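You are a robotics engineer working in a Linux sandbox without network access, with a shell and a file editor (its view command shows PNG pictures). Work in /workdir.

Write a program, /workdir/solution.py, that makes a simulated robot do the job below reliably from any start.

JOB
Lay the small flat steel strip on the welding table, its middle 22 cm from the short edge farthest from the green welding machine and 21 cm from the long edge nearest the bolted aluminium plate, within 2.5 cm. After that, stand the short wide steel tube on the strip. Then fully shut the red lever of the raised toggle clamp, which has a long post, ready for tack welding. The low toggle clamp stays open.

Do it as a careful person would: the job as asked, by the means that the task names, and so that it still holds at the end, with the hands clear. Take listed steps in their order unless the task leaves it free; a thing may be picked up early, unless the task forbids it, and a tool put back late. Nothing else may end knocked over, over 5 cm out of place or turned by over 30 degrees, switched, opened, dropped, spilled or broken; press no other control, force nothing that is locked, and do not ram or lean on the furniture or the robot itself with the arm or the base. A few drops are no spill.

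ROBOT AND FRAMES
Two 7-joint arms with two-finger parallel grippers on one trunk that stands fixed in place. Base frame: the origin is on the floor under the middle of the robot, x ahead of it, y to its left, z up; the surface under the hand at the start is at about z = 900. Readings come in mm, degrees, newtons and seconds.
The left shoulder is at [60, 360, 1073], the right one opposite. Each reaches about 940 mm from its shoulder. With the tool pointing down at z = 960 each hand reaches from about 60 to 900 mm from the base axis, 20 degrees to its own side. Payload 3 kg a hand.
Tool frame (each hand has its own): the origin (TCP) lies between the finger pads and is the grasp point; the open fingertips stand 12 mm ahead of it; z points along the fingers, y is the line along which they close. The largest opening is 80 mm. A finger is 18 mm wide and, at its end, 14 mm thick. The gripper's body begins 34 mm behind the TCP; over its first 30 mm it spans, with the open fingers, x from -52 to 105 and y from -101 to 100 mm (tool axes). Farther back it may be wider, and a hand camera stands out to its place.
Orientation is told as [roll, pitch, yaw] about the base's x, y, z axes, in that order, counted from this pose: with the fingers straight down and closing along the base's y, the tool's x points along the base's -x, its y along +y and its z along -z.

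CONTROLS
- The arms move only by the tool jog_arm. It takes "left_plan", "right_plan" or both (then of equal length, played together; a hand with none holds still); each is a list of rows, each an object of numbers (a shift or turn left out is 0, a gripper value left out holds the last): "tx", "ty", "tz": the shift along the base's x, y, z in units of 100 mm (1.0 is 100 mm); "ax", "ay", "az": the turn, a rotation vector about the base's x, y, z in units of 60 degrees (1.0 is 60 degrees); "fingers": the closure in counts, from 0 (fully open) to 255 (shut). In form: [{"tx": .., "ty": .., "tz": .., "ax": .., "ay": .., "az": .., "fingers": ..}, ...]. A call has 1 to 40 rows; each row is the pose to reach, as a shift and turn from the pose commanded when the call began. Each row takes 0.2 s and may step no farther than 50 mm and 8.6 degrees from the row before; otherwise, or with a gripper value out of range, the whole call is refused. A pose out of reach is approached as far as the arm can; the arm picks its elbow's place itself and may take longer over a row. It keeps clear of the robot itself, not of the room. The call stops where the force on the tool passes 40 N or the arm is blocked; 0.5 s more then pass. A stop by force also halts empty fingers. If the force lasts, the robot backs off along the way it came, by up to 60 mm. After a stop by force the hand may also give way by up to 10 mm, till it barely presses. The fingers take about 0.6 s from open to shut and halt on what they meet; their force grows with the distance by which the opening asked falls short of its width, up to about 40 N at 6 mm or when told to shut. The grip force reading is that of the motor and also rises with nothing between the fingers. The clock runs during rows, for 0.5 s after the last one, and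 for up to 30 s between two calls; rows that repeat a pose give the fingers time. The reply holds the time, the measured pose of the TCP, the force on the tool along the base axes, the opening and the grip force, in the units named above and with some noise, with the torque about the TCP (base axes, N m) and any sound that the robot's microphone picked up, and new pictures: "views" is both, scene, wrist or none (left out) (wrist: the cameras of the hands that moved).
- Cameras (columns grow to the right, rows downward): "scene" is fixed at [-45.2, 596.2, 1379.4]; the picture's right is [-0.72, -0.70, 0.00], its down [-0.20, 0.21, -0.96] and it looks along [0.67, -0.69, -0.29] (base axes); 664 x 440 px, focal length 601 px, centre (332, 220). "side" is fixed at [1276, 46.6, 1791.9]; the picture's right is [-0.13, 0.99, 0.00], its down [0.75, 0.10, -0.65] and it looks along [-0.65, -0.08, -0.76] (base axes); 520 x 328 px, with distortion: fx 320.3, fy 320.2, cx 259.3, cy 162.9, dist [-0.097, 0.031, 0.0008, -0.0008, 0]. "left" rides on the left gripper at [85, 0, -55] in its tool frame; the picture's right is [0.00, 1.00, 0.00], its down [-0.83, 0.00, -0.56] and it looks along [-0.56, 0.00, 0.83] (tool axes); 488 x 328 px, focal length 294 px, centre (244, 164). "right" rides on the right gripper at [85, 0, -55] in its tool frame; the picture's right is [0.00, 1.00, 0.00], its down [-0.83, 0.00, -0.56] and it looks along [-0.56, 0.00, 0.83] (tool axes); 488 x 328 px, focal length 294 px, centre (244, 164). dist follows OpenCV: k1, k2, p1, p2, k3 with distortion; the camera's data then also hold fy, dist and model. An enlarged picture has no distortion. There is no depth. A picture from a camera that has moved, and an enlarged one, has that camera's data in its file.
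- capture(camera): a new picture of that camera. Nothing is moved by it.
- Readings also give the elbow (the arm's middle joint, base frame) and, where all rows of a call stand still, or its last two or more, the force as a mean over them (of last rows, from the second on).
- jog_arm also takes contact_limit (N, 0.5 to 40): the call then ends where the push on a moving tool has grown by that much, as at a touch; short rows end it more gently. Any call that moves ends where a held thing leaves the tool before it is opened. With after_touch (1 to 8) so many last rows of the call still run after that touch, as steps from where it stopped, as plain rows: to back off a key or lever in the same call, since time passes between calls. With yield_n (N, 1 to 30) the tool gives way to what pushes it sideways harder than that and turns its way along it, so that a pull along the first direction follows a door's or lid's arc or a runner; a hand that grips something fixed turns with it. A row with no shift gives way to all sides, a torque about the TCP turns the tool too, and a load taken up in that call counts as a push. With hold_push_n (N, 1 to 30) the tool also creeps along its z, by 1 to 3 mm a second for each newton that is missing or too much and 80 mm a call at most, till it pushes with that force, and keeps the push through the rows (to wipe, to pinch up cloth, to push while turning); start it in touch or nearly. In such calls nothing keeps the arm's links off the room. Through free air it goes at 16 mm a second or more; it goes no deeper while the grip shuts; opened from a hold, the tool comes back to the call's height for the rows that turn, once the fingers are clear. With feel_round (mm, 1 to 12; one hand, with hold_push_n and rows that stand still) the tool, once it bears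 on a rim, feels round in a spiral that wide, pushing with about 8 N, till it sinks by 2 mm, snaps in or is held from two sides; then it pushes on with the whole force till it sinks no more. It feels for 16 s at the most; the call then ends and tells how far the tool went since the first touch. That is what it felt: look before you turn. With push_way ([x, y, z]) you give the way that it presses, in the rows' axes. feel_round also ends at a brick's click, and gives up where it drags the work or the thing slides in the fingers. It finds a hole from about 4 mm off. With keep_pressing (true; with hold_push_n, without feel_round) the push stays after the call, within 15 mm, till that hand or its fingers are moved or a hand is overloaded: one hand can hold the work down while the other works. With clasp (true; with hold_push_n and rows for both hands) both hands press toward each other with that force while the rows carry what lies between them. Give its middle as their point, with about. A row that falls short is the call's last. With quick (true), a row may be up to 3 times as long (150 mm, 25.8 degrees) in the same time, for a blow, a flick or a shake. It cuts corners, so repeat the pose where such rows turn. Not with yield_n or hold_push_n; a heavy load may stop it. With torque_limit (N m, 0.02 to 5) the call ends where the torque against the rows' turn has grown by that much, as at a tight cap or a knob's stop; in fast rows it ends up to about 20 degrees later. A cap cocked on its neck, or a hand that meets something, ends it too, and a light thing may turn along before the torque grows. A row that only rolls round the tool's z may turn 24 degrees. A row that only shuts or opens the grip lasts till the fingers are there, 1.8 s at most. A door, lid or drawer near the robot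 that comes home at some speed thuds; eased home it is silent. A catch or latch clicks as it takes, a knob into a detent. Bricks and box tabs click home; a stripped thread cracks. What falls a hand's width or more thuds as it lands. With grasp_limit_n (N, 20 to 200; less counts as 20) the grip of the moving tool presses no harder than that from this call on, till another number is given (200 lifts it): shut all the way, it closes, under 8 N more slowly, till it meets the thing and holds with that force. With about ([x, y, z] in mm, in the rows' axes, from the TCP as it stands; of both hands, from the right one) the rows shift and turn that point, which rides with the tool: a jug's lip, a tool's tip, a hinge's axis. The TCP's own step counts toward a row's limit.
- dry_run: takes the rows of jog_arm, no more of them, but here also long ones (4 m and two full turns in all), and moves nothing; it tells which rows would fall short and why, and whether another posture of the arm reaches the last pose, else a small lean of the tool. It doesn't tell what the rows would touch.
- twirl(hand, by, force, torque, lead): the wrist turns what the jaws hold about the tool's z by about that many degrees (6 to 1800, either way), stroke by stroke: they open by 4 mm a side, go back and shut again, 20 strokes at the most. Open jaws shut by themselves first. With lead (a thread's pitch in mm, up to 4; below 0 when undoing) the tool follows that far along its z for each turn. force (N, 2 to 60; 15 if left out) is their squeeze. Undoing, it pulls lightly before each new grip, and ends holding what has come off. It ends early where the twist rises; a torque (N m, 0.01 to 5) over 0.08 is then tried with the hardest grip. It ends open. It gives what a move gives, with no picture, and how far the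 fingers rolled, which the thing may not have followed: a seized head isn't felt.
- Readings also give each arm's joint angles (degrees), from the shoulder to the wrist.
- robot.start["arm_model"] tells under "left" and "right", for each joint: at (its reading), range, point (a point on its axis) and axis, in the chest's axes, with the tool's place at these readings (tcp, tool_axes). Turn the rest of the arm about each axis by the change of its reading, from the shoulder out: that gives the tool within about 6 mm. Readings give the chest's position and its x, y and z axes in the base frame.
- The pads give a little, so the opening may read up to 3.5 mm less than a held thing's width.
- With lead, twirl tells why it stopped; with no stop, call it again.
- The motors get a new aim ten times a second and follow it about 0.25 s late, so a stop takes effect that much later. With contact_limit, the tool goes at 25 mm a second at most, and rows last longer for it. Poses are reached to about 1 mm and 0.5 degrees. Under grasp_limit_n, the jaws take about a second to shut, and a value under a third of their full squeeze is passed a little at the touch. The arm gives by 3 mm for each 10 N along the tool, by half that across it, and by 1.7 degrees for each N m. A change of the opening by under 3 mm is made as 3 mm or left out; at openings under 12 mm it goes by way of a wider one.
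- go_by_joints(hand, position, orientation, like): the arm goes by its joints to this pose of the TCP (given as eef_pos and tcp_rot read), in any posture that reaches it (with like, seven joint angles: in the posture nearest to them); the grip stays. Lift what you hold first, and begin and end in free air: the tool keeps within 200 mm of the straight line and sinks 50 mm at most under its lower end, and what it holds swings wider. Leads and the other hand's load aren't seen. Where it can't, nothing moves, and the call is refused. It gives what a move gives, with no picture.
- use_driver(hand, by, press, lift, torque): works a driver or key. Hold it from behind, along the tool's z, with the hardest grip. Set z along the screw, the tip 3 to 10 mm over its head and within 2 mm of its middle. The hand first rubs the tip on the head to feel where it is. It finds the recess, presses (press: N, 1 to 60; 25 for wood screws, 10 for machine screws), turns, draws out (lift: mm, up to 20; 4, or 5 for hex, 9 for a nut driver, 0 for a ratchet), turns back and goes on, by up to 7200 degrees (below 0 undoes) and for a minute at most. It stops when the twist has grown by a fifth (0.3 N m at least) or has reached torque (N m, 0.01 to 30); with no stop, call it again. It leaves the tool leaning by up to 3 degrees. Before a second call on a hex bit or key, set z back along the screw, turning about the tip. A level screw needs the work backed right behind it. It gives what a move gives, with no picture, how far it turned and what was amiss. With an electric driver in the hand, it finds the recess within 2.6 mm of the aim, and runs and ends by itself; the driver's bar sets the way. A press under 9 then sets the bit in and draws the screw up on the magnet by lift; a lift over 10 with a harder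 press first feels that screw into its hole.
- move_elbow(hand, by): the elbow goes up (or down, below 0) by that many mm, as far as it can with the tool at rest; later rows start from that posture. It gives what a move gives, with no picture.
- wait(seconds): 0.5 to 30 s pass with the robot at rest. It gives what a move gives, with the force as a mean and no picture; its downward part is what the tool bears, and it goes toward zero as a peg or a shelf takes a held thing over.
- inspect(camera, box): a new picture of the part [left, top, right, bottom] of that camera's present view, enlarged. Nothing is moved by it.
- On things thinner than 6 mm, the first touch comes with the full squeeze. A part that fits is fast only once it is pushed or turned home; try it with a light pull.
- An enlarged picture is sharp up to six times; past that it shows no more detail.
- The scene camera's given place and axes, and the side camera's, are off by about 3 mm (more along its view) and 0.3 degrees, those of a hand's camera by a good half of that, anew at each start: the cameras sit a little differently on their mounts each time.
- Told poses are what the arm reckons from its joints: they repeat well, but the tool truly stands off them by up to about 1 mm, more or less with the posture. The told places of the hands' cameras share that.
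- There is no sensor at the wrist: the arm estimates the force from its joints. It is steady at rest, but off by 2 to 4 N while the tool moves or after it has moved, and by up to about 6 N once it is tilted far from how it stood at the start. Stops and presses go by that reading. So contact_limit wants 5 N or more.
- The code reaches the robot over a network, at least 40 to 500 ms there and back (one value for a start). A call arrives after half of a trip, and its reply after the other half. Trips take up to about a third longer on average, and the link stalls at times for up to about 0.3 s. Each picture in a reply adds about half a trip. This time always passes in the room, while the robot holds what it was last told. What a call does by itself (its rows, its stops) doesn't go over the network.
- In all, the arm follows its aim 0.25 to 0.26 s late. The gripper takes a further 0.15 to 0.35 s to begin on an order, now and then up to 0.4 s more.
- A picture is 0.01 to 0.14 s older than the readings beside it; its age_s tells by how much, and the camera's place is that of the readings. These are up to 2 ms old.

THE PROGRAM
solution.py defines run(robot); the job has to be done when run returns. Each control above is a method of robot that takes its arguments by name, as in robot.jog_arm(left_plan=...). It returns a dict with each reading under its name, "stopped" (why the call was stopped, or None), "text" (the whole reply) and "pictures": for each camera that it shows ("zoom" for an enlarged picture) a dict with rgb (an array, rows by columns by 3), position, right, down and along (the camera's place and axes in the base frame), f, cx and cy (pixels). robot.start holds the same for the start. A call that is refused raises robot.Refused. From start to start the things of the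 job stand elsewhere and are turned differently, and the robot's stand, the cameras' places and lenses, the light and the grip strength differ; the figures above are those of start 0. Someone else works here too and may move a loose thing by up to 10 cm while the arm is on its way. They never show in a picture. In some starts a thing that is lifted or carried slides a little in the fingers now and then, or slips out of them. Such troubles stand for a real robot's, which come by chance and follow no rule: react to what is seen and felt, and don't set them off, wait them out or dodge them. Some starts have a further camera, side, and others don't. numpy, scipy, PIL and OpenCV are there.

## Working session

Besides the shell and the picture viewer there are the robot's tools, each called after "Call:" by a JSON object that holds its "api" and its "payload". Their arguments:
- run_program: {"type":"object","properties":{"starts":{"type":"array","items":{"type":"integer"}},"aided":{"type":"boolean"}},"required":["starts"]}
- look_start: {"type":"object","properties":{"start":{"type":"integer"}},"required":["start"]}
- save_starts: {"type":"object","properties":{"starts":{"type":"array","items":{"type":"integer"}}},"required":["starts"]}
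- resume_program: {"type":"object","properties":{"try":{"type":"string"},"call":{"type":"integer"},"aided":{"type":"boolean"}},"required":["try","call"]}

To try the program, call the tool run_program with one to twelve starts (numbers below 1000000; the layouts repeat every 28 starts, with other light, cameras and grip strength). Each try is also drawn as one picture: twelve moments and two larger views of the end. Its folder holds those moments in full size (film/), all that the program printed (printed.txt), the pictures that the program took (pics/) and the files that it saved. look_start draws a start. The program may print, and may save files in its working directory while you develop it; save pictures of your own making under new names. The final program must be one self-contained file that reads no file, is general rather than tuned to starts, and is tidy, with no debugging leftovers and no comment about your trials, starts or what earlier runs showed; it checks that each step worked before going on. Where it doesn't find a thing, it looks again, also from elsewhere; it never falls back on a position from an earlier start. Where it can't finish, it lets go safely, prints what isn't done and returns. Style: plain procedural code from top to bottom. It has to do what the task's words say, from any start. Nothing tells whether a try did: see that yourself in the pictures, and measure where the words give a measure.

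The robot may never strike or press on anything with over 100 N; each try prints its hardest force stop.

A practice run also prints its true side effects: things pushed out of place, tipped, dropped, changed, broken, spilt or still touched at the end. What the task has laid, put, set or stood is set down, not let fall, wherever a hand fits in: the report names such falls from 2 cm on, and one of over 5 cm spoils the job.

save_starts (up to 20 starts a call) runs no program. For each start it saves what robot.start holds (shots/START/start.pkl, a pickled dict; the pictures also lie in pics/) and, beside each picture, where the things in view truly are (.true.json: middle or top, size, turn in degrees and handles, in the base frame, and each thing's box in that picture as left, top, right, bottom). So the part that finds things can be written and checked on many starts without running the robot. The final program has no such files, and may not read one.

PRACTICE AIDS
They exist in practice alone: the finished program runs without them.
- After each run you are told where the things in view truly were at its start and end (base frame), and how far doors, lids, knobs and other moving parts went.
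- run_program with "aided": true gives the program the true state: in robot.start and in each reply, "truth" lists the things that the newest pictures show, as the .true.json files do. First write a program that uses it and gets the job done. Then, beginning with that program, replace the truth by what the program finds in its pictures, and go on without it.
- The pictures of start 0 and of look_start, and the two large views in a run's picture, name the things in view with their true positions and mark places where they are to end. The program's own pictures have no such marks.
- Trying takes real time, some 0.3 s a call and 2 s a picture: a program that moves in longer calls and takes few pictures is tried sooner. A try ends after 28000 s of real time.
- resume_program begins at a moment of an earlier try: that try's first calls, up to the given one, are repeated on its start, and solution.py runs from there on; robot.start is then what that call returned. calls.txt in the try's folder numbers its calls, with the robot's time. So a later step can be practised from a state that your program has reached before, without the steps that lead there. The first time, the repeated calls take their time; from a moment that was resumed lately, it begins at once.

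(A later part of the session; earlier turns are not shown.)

Call:
{"api": "run_program", "payload": {"starts": [873184,371888,439029,321038,360664,317191,894693,245561,408205,576965]}}

```text
start 873184: the program ran to its end; ended at 200 s after 79 calls; force stops 0; side effects: none; picture: runs/025_start873184/film.png
truly, at the start (base frame, mm): steel coupon middle [741.0, -267.0, 903.0], turned 180.0 degrees; welding table rear corner top [650.0, -160.0, 900.0], turned 90.0 degrees; tube offcut middle [904.0, -348.0, 915.0], turned 29.0 degrees; raised bench clamp lever middle [556.0, 56.0, 1080.0], turned to 0.7 degrees (shut 118.0, open 0.0); raised bench clamp arm middle [588.0, -6.0, 1049.0], turned to 0.5 degrees (shut 0.0, open 43.0); raised bench clamp pad middle [628.0, -84.0, 1074.0], turned to -0.0 degrees (shut -25.0, open 35.0); low bench clamp lever middle [661.0, 50.0, 1033.0], turned to 0.3 degrees (shut 104.0, open 0.0); raised bench clamp middle [538.0, 91.0, 935.0], turned 117.0 degrees; low bench clamp pad middle [741.0, -101.0, 988.0], turned to -0.0 degrees (shut -25.0, open 35.0); low bench clamp middle [639.0, 90.0, 911.0], turned 118.0 degrees; low bench clamp arm middle [698.0, -20.0, 986.0], turned to 0.1 degrees (shut 0.0, open 28.0); black pointer cone middle [497.0, -251.0, 928.0], turned 90.0 degrees; long stop pin middle [613.0, 139.0, 873.0], turned -90.0 degrees
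truly, at the end (base frame, mm): steel coupon middle [647.0, -103.0, 903.0], turned 174.0 degrees; welding table rear corner top [650.0, -160.0, 900.0], turned 90.0 degrees; tube offcut middle [647.0, -104.0, 921.0], turned 49.0 degrees; raised bench clamp lever middle [536.0, 94.0, 1012.0], turned to 118.2 degrees (shut 118.0, open 0.0); black pointer cone middle [497.0, -251.0, 928.0], turned 90.0 degrees
truly, parts that move: raised bench clamp lever turns from 118 (shut) to 0 (open) degrees: 0.7 at the start, 0.7 to 118.2 on the way, 118.2 at the end; raised bench clamp arm turns from 0 (shut) to 43 (open) degrees: 0.5 at the start, 0.5 to 42.4 on the way, 42.3 at the end; raised bench clamp pad turns from -25 (shut) to 35 (open) degrees: -0 at the start, -0 to -0 on the way, 0 at the end; low bench clamp lever turns from 104 (shut) to 0 (open) degrees: 0.3 at the start, 0.3 to 0.3 on the way, 0.3 at the end; low bench clamp pad turns from -25 (shut) to 35 (open) degrees: -0 at the start, -0 to -0 on the way, -0 at the end; low bench clamp arm turns from 0 (shut) to 28 (open) degrees: 0.1 at the start, 0.1 to 0.1 on the way, 0.1 at the end; emergency stop button slides from 0 (shut) to 5 (open) mm: 0 at the start, 0 to 0 on the way, 0 at the end; torch trigger turns from 0 (shut) to 9 (open) degrees: -0 at the start, -0 to -0 on the way, -0 at the end

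start 371888: the program ran to its end; ended at 227 s after 94 calls; force stops 0; side effects: none; picture: runs/025_start371888/film.png
truly, at the start (base frame, mm): steel coupon middle [525.0, -72.0, 903.0], turned 180.0 degrees; welding table rear corner top [650.0, -110.0, 900.0], turned 90.0 degrees; tube offcut middle [945.0, -283.0, 915.0], turned -99.0 degrees; raised bench clamp lever middle [556.0, 106.0, 1080.0], turned to 0.7 degrees (shut 118.0, open 0.0); low bench clamp lever middle [661.0, 100.0, 1033.0], turned to 0.3 degrees (shut 104.0, open 0.0); raised bench clamp pad middle [628.0, -34.0, 1074.0], turned to -0.0 degrees (shut -25.0, open 35.0); raised bench clamp arm middle [588.0, 44.0, 1049.0], turned to 0.5 degrees (shut 0.0, open 43.0); raised bench clamp middle [538.0, 141.0, 935.0], turned 117.0 degrees; low bench clamp middle [639.0, 140.0, 911.0], turned 118.0 degrees; low bench clamp arm middle [698.0, 30.0, 986.0], turned to 0.1 degrees (shut 0.0, open 28.0); black pointer cone middle [497.0, -214.0, 928.0], turned 90.0 degrees; long stop pin middle [613.0, 189.0, 873.0], turned -90.0 degrees; low bench clamp pad middle [741.0, -51.0, 988.0], turned to -0.0 degrees (shut -25.0, open 35.0); long stop pin middle [715.0, 189.0, 873.0], turned -90.0 degrees
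truly, at the end (base frame, mm): steel coupon middle [646.0, -51.0, 903.0], turned 174.0 degrees; welding table rear corner top [650.0, -110.0, 900.0], turned 90.0 degrees; tube offcut middle [647.0, -50.0, 921.0], turned -58.0 degrees; raised bench clamp lever middle [536.0, 144.0, 1012.0], turned to 118.2 degrees (shut 118.0, open 0.0)
truly, parts that move: raised bench clamp lever turns from 118 (shut) to 0 (open) degrees: 0.7 at the start, 0.7 to 118.2 on the way, 118.2 at the end; low bench clamp lever turns from 104 (shut) to 0 (open) degrees: 0.3 at the start, 0.3 to 0.3 on the way, 0.3 at the end; raised bench clamp pad turns from -25 (shut) to 35 (open) degrees: -0 at the start, -0 to -0 on the way, 0 at the end; raised bench clamp arm turns from 0 (shut) to 43 (open) degrees: 0.5 at the start, 0.5 to 42.4 on the way, 42.3 at the end; low bench clamp arm turns from 0 (shut) to 28 (open) degrees: 0.1 at the start, 0.1 to 0.1 on the way, 0.1 at the end; low bench clamp pad turns from -25 (shut) to 35 (open) degrees: -0 at the start, -0 to -0 on the way, -0 at the end; emergency stop button slides from 0 (shut) to 5 (open) mm: 0 at the start, 0 to 0 on the way, 0 at the end; torch trigger turns from 0 (shut) to 9 (open) degrees: -0 at the start, -0 to -0 on the way, -0 at the end

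start 439029: the program ran to its end; ended at 282 s after 95 calls; force stops 0; side effects: none; picture: runs/025_start439029/film.png
truly, at the start (base frame, mm): steel coupon middle [702.0, -128.0, 903.0], turned -180.0 degrees; welding table rear corner top [650.0, -160.0, 900.0], turned 90.0 degrees; tube offcut middle [814.0, 20.0, 915.0], turned -96.0 degrees; raised bench clamp lever middle [556.0, 56.0, 1080.0], turned to 0.7 degrees (shut 118.0, open 0.0); raised bench clamp pad middle [628.0, -84.0, 1074.0], turned to -0.0 degrees (shut -25.0, open 35.0); raised bench clamp arm middle [588.0, -6.0, 1049.0], turned to 0.5 degrees (shut 0.0, open 43.0); low bench clamp lever middle [661.0, 50.0, 1033.0], turned to 0.3 degrees (shut 104.0, open 0.0); raised bench clamp middle [538.0, 91.0, 935.0], turned 117.0 degrees; low bench clamp arm middle [698.0, -20.0, 986.0], turned to 0.1 degrees (shut 0.0, open 28.0); low bench clamp pad middle [741.0, -101.0, 988.0], turned to -0.0 degrees (shut -25.0, open 35.0); low bench clamp middle [639.0, 90.0, 911.0], turned 118.0 degrees; black pointer cone middle [497.0, -265.0, 928.0], turned 90.0 degrees
truly, at the end (base frame, mm): steel coupon middle [646.0, -100.0, 903.0], turned 171.0 degrees; welding table rear corner top [650.0, -160.0, 900.0], turned 90.0 degrees; tube offcut middle [646.0, -101.0, 921.0], turned -112.0 degrees; raised bench clamp lever middle [536.0, 94.0, 1012.0], turned to 118.2 degrees (shut 118.0, open 0.0); black pointer cone middle [497.0, -265.0, 928.0], turned 90.0 degrees
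truly, parts that move: raised bench clamp lever turns from 118 (shut) to 0 (open) degrees: 0.7 at the start, 0.7 to 118.2 on the way, 118.2 at the end; raised bench clamp pad turns from -25 (shut) to 35 (open) degrees: -0 at the start, -0 to -0 on the way, 0 at the end; raised bench clamp arm turns from 0 (shut) to 43 (open) degrees: 0.5 at the start, 0.5 to 42.4 on the way, 42.3 at the end; low bench clamp lever turns from 104 (shut) to 0 (open) degrees: 0.3 at the start, 0.3 to 0.3 on the way, 0.3 at the end; low bench clamp arm turns from 0 (shut) to 28 (open) degrees: 0.1 at the start, 0.1 to 0.1 on the way, 0.1 at the end; low bench clamp pad turns from -25 (shut) to 35 (open) degrees: -0 at the start, -0 to -0 on the way, -0 at the end; emergency stop button slides from 0 (shut) to 5 (open) mm: 0 at the start, 0 to 0 on the way, 0 at the end; torch trigger turns from 0 (shut) to 9 (open) degrees: -0 at the start, -0 to -0 on the way, -0 at the end

start 321038: the program ran to its end; ended at 251 s after 97 calls; force stops 0; side effects: none; picture: runs/025_start321038/film.png
truly, at the start (base frame, mm): steel coupon middle [426.0, -151.0, 903.0], turned -180.0 degrees; welding table rear corner top [550.0, -210.0, 900.0], turned 90.0 degrees; tube offcut middle [865.0, -57.0, 915.0], turned 116.0 degrees; raised bench clamp lever middle [456.0, 6.0, 1080.0], turned to 0.7 degrees (shut 118.0, open 0.0); raised bench clamp pad middle [528.0, -134.0, 1074.0], turned to -0.0 degrees (shut -25.0, open 35.0); raised bench clamp arm middle [488.0, -56.0, 1049.0], turned to 0.5 degrees (shut 0.0, open 43.0); low bench clamp lever middle [561.0, 0.0, 1033.0], turned to 0.3 degrees (shut 104.0, open 0.0); raised bench clamp middle [438.0, 41.0, 935.0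], turned 117.0 degrees; low bench clamp arm middle [598.0, -70.0, 986.0], turned to 0.1 degrees (shut 0.0, open 28.0); low bench clamp pad middle [641.0, -151.0, 988.0], turned to -0.0 degrees (shut -25.0, open 35.0); low bench clamp middle [539.0, 40.0, 911.0], turned 118.0 degrees
truly, at the end (base frame, mm): steel coupon middle [546.0, -151.0, 903.0], turned 173.0 degrees; welding table rear corner top [550.0, -210.0, 900.0], turned 90.0 degrees; tube offcut middle [547.0, -152.0, 921.0], turned 141.0 degrees; raised bench clamp lever middle [437.0, 44.0, 1012.0], turned to 118.2 degrees (shut 118.0, open 0.0); black pointer cone middle [397.0, -315.0, 928.0], turned 90.0 degrees
truly, parts that move: raised bench clamp lever turns from 118 (shut) to 0 (open) degrees: 0.7 at the start, 0.7 to 118.2 on the way, 118.2 at the end; raised bench clamp pad turns from -25 (shut) to 35 (open) degrees: -0 at the start, -0 to -0 on the way, 0 at the end; raised bench clamp arm turns from 0 (shut) to 43 (open) degrees: 0.5 at the start, 0.5 to 42.4 on the way, 42.3 at the end; low bench clamp lever turns from 104 (shut) to 0 (open) degrees: 0.3 at the start, 0.3 to 0.3 on the way, 0.3 at the end; low bench clamp arm turns from 0 (shut) to 28 (open) degrees: 0.1 at the start, 0.1 to 0.1 on the way, 0.1 at the end; low bench clamp pad turns from -25 (shut) to 35 (open) degrees: -0 at the start, -0 to -0 on the way, -0 at the end; emergency stop button slides from 0 (shut) to 5 (open) mm: 0 at the start, 0 to 0 on the way, 0 at the end; torch trigger turns from 0 (shut) to 9 (open) degrees: -0 at the start, -0 to -0 on the way, -0 at the end

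start 360664: the program ran to its end; ended at 269 s after 95 calls; force stops 0; side effects: none; picture: runs/025_start360664/film.png
truly, at the start (base frame, mm): steel coupon middle [456.0, -193.0, 903.0], turned 180.0 degrees; welding table rear corner top [500.0, -160.0, 900.0], turned 90.0 degrees; tube offcut middle [790.0, 42.0, 915.0], turned 7.0 degrees; raised bench clamp lever middle [406.0, 56.0, 1080.0], turned to 0.7 degrees (shut 118.0, open 0.0); raised bench clamp pad middle [478.0, -84.0, 1074.0], turned to -0.0 degrees (shut -25.0, open 35.0); raised bench clamp arm middle [438.0, -6.0, 1049.0], turned to 0.5 degrees (shut 0.0, open 43.0); low bench clamp lever middle [511.0, 50.0, 1033.0], turned to 0.3 degrees (shut 104.0, open 0.0); low bench clamp pad middle [591.0, -101.0, 988.0], turned to -0.0 degrees (shut -25.0, open 35.0); low bench clamp arm middle [548.0, -20.0, 986.0], turned to 0.1 degrees (shut 0.0, open 28.0); raised bench clamp middle [388.0, 91.0, 935.0], turned 117.0 degrees
truly, at the end (base frame, mm): steel coupon middle [495.0, -102.0, 903.0], turned 173.0 degrees; welding table rear corner top [500.0, -160.0, 900.0], turned 90.0 degrees; tube offcut middle [496.0, -101.0, 921.0], turned 109.0 degrees; raised bench clamp lever middle [386.0, 94.0, 1012.0], turned to 118.2 degrees (shut 118.0, open 0.0); black pointer cone middle [347.0, -288.0, 928.0], turned 90.0 degrees
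truly, parts that move: raised bench clamp lever turns from 118 (shut) to 0 (open) degrees: 0.7 at the start, 0.7 to 118.2 on the way, 118.2 at the end; raised bench clamp pad turns from -25 (shut) to 35 (open) degrees: -0 at the start, -0 to -0 on the way, 0 at the end; raised bench clamp arm turns from 0 (shut) to 43 (open) degrees: 0.5 at the start, 0.5 to 42.4 on the way, 42.3 at the end; low bench clamp lever turns from 104 (shut) to 0 (open) degrees: 0.3 at the start, 0.3 to 0.3 on the way, 0.3 at the end; low bench clamp pad turns from -25 (shut) to 35 (open) degrees: -0 at the start, -0 to -0 on the way, -0 at the end; low bench clamp arm turns from 0 (shut) to 28 (open) degrees: 0.1 at the start, 0.1 to 0.1 on the way, 0.1 at the end; emergency stop button slides from 0 (shut) to 5 (open) mm: 0 at the start, 0 to 0 on the way, 0 at the end; torch trigger turns from 0 (shut) to 9 (open) degrees: -0 at the start, -0 to -0 on the way, -0 at the end

start 317191: the program ran to its end; ended at 345 s after 115 calls; force stops 0; side effects: none; picture: runs/025_start317191/film.png
truly, at the start (base frame, mm): steel coupon middle [587.0, -90.0, 903.0], turned -180.0 degrees; welding table rear corner top [650.0, -110.0, 900.0], turned 90.0 degrees; tube offcut middle [907.0, 13.0, 915.0], turned 61.0 degrees; raised bench clamp lever middle [556.0, 106.0, 1080.0], turned to 0.7 degrees (shut 118.0, open 0.0); raised bench clamp pad middle [628.0, -34.0, 1074.0], turned to -0.0 degrees (shut -25.0, open 35.0); raised bench clamp arm middle [588.0, 44.0, 1049.0], turned to 0.5 degrees (shut 0.0, open 43.0); low bench clamp lever middle [661.0, 100.0, 1033.0], turned to 0.3 degrees (shut 104.0, open 0.0); raised bench clamp middle [538.0, 141.0,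 935.0], turned 117.0 degrees; black pointer cone middle [497.0, -214.0, 928.0], turned 90.0 degrees; low bench clamp middle [639.0, 140.0, 911.0], turned 118.0 degrees; low bench clamp arm middle [698.0, 30.0, 986.0], turned to 0.1 degrees (shut 0.0, open 28.0); low bench clamp pad middle [741.0, -51.0, 988.0], turned to -0.0 degrees (shut -25.0, open 35.0); long stop pin middle [613.0, 189.0, 873.0], turned -90.0 degrees; long stop pin middle [715.0, 189.0, 873.0], turned -90.0 degrees
truly, at the end (base frame, mm): steel coupon middle [646.0, -51.0, 903.0], turned 171.0 degrees; welding table rear corner top [650.0, -110.0, 900.0], turned 90.0 degrees; tube offcut middle [646.0, -51.0, 921.0], turned -176.0 degrees; raised bench clamp lever middle [536.0, 144.0, 1012.0], turned to 118.2 degrees (shut 118.0, open 0.0)
truly, parts that move: raised bench clamp lever turns from 118 (shut) to 0 (open) degrees: 0.7 at the start, 0.7 to 118.2 on the way, 118.2 at the end; raised bench clamp pad turns from -25 (shut) to 35 (open) degrees: -0 at the start, -0 to -0 on the way, 0 at the end; raised bench clamp arm turns from 0 (shut) to 43 (open) degrees: 0.5 at the start, 0.5 to 42.4 on the way, 42.3 at the end; low bench clamp lever turns from 104 (shut) to 0 (open) degrees: 0.3 at the start, 0.3 to 0.3 on the way, 0.3 at the end; low bench clamp arm turns from 0 (shut) to 28 (open) degrees: 0.1 at the start, 0.1 to 0.1 on the way, 0.1 at the end; low bench clamp pad turns from -25 (shut) to 35 (open) degrees: -0 at the start, -0 to -0 on the way, -0 at the end; emergency stop button slides from 0 (shut) to 5 (open) mm: 0 at the start, 0 to 0 on the way, 0 at the end; torch trigger turns from 0 (shut) to 9 (open) degrees: -0 at the start, -0 to -0 on the way, -0 at the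 end

start 894693: the program ran to its end; ended at 280 s after 104 calls; force stops 0; side effects: none; picture: runs/025_start894693/film.png
truly, at the start (base frame, mm): steel coupon middle [648.0, -111.0, 903.0], turned 180.0 degrees; welding table rear corner top [650.0, -60.0, 900.0], turned 90.0 degrees; tube offcut middle [854.0, -27.0, 915.0], turned -168.0 degrees; raised bench clamp lever middle [556.0, 156.0, 1080.0], turned to 0.7 degrees (shut 118.0, open 0.0); raised bench clamp pad middle [628.0, 16.0, 1074.0], turned to -0.0 degrees (shut -25.0, open 35.0); raised bench clamp arm middle [588.0, 94.0, 1049.0], turned to 0.5 degrees (shut 0.0, open 43.0); low bench clamp lever middle [661.0, 150.0, 1033.0], turned to 0.3 degrees (shut 104.0, open 0.0); low bench clamp pad middle [741.0, -1.0, 988.0], turned to -0.0 degrees (shut -25.0, open 35.0); low bench clamp arm middle [698.0, 80.0, 986.0], turned to 0.1 degrees (shut 0.0, open 28.0); black pointer cone middle [497.0, -267.0, 928.0], turned 90.0 degrees; raised bench clamp middle [538.0, 191.0, 935.0], turned 117.0 degrees
truly, at the end (base frame, mm): steel coupon middle [646.0, -1.0, 903.0], turned 178.0 degrees; welding table rear corner top [650.0, -60.0, 900.0], turned 90.0 degrees; tube offcut middle [645.0, -2.0, 921.0], turned -176.0 degrees; raised bench clamp lever middle [536.0, 194.0, 1012.0], turned to 118.2 degrees (shut 118.0, open 0.0); black pointer cone middle [497.0, -267.0, 928.0], turned 90.0 degrees
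truly, parts that move: raised bench clamp lever turns from 118 (shut) to 0 (open) degrees: 0.7 at the start, 0.7 to 118.2 on the way, 118.2 at the end; raised bench clamp pad turns from -25 (shut) to 35 (open) degrees: -0 at the start, -0 to -0 on the way, 0 at the end; raised bench clamp arm turns from 0 (shut) to 43 (open) degrees: 0.5 at the start, 0.5 to 42.4 on the way, 42.3 at the end; low bench clamp lever turns from 104 (shut) to 0 (open) degrees: 0.3 at the start, 0.3 to 0.3 on the way, 0.3 at the end; low bench clamp pad turns from -25 (shut) to 35 (open) degrees: -0 at the start, -0 to -0 on the way, -0 at the end; low bench clamp arm turns from 0 (shut) to 28 (open) degrees: 0.1 at the start, 0.1 to 0.1 on the way, 0.1 at the end; emergency stop button slides from 0 (shut) to 5 (open) mm: 0 at the start, 0 to 0 on the way, 0 at the end; torch trigger turns from 0 (shut) to 9 (open) degrees: -0 at the start, -0 to -0 on the way, -0 at the end

start 245561: the program ran to its end; ended at 235 s after 95 calls; force stops 0; side effects: none; picture: runs/025_start245561/film.png
truly, at the start (base frame, mm): steel coupon middle [558.0, -35.0, 903.0], turned -180.0 degrees; welding table rear corner top [650.0, -110.0, 900.0], turned 90.0 degrees; tube offcut middle [979.0, -229.0, 915.0], turned -59.0 degrees; raised bench clamp lever middle [556.0, 106.0, 1080.0], turned to 0.7 degrees (shut 118.0, open 0.0); raised bench clamp pad middle [628.0, -34.0, 1074.0], turned to -0.0 degrees (shut -25.0, open 35.0); raised bench clamp arm middle [588.0, 44.0, 1049.0], turned to 0.5 degrees (shut 0.0, open 43.0); low bench clamp lever middle [661.0, 100.0, 1033.0], turned to 0.3 degrees (shut 104.0, open 0.0); raised bench clamp middle [538.0, 141.0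, 935.0], turned 117.0 degrees
truly, at the end (base frame, mm): steel coupon middle [647.0, -50.0, 903.0], turned 171.0 degrees; welding table rear corner top [650.0, -110.0, 900.0], turned 90.0 degrees; tube offcut middle [647.0, -51.0, 921.0], turned 4.0 degrees; raised bench clamp lever middle [536.0, 144.0, 1012.0], turned to 118.2 degrees (shut 118.0, open 0.0); black pointer cone middle [497.0, -337.0, 928.0], turned 90.0 degrees
truly, parts that move: raised bench clamp lever turns from 118 (shut) to 0 (open) degrees: 0.7 at the start, 0.7 to 118.2 on the way, 118.2 at the end; raised bench clamp pad turns from -25 (shut) to 35 (open) degrees: -0 at the start, -0 to -0 on the way, 0 at the end; raised bench clamp arm turns from 0 (shut) to 43 (open) degrees: 0.5 at the start, 0.5 to 42.4 on the way, 42.3 at the end; low bench clamp lever turns from 104 (shut) to 0 (open) degrees: 0.3 at the start, 0.3 to 0.3 on the way, 0.3 at the end; low bench clamp arm turns from 0 (shut) to 28 (open) degrees: 0.1 at the start, 0.1 to 0.1 on the way, 0.1 at the end; low bench clamp pad turns from -25 (shut) to 35 (open) degrees: -0 at the start, -0 to -0 on the way, -0 at the end; emergency stop button slides from 0 (shut) to 5 (open) mm: 0 at the start, 0 to 0 on the way, 0 at the end; torch trigger turns from 0 (shut) to 9 (open) degrees: -0 at the start, -0 to -0 on the way, -0 at the end

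start 408205: the program ran to its end; ended at 287 s after 108 calls; force stops 0; side effects: none; picture: runs/025_start408205/film.png
truly, at the start (base frame, mm): steel coupon middle [809.0, -137.0, 903.0], turned 180.0 degrees; welding table rear corner top [700.0, -160.0, 900.0], turned 90.0 degrees; tube offcut middle [933.0, -131.0, 915.0], turned 78.0 degrees; raised bench clamp lever middle [606.0, 56.0, 1080.0], turned to 0.7 degrees (shut 118.0, open 0.0); raised bench clamp pad middle [678.0, -84.0, 1074.0], turned to -0.0 degrees (shut -25.0, open 35.0); raised bench clamp arm middle [638.0, -6.0, 1049.0], turned to 0.5 degrees (shut 0.0, open 43.0); raised bench clamp middle [588.0, 91.0, 935.0], turned 117.0 degrees; low bench clamp lever middle [711.0, 50.0, 1033.0], turned to 0.3 degrees (shut 104.0, open 0.0); black pointer cone middle [547.0, -268.0, 928.0], turned 90.0 degrees
truly, at the end (base frame, mm): steel coupon middle [696.0, -100.0, 903.0], turned 173.0 degrees; welding table rear corner top [700.0, -160.0, 900.0], turned 90.0 degrees; tube offcut middle [697.0, -101.0, 921.0], turned 109.0 degrees; raised bench clamp lever middle [586.0, 94.0, 1012.0], turned to 118.2 degrees (shut 118.0, open 0.0)
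truly, parts that move: raised bench clamp lever turns from 118 (shut) to 0 (open) degrees: 0.7 at the start, 0.7 to 118.2 on the way, 118.2 at the end; raised bench clamp pad turns from -25 (shut) to 35 (open) degrees: -0 at the start, -0 to -0 on the way, 0 at the end; raised bench clamp arm turns from 0 (shut) to 43 (open) degrees: 0.5 at the start, 0.5 to 42.4 on the way, 42.3 at the end; low bench clamp lever turns from 104 (shut) to 0 (open) degrees: 0.3 at the start, 0.3 to 0.3 on the way, 0.3 at the end; low bench clamp arm turns from 0 (shut) to 28 (open) degrees: 0.1 at the start, 0.1 to 0.1 on the way, 0.1 at the end; low bench clamp pad turns from -25 (shut) to 35 (open) degrees: -0 at the start, -0 to -0 on the way, -0 at the end; torch trigger turns from 0 (shut) to 9 (open) degrees: -0 at the start, -0 to -0 on the way, -0 at the end; pendant power switch turns from -12 (shut) to 12 (open) degrees: 12 at the start, 12 to 12 on the way, 12 at the end

start 576965: the program ran to its end; ended at 190 s after 79 calls; force stops 0; side effects: none; picture: runs/025_start576965/film.png
truly, at the start (base frame, mm): steel coupon middle [699.0, 16.0, 903.0], turned 180.0 degrees; welding table rear corner top [650.0, -60.0, 900.0], turned 90.0 degrees; tube offcut middle [913.0, -177.0, 915.0], turned -1.0 degrees; raised bench clamp lever middle [556.0, 156.0, 1080.0], turned to 0.7 degrees (shut 118.0, open 0.0); low bench clamp lever middle [661.0, 150.0, 1033.0], turned to 0.3 degrees (shut 104.0, open 0.0); raised bench clamp pad middle [628.0, 16.0, 1074.0], turned to -0.0 degrees (shut -25.0, open 35.0); raised bench clamp arm middle [588.0, 94.0, 1049.0], turned to 0.5 degrees (shut 0.0, open 43.0); raised bench clamp middle [538.0,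 191.0, 935.0], turned 117.0 degrees; black pointer cone middle [497.0, -162.0, 928.0], turned 90.0 degrees; low bench clamp middle [639.0, 190.0, 911.0], turned 118.0 degrees; low bench clamp arm middle [698.0, 80.0, 986.0], turned to 0.1 degrees (shut 0.0, open 28.0); long stop pin middle [613.0, 239.0, 873.0], turned -90.0 degrees; low bench clamp pad middle [741.0, -1.0, 988.0], turned to -0.0 degrees (shut -25.0, open 35.0)
truly, at the end (base frame, mm): steel coupon middle [647.0, -1.0, 903.0], turned 156.0 degrees; welding table rear corner top [650.0, -60.0, 900.0], turned 90.0 degrees; tube offcut middle [647.0, -1.0, 921.0], turned 17.0 degrees; raised bench clamp lever middle [536.0, 194.0, 1012.0], turned to 118.2 degrees (shut 118.0, open 0.0)
truly, parts that move: raised bench clamp lever turns from 118 (shut) to 0 (open) degrees: 0.7 at the start, 0.7 to 118.2 on the way, 118.2 at the end; low bench clamp lever turns from 104 (shut) to 0 (open) degrees: 0.3 at the start, 0.3 to 0.3 on the way, 0.3 at the end; raised bench clamp pad turns from -25 (shut) to 35 (open) degrees: -0 at the start, -0 to -0 on the way, 0 at the end; raised bench clamp arm turns from 0 (shut) to 43 (open) degrees: 0.5 at the start, 0.5 to 42.4 on the way, 42.3 at the end; low bench clamp arm turns from 0 (shut) to 28 (open) degrees: 0.1 at the start, 0.1 to 0.1 on the way, 0.1 at the end; low bench clamp pad turns from -25 (shut) to 35 (open) degrees: -0 at the start, -0 to -0 on the way, -0 at the end; emergency stop button slides from 0 (shut) to 5 (open) mm: 0 at the start, 0 to 0 on the way, 0 at the end; torch trigger turns from 0 (shut) to 9 (open) degrees: -0 at the start, -0 to -0 on the way, -0 at the end
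```

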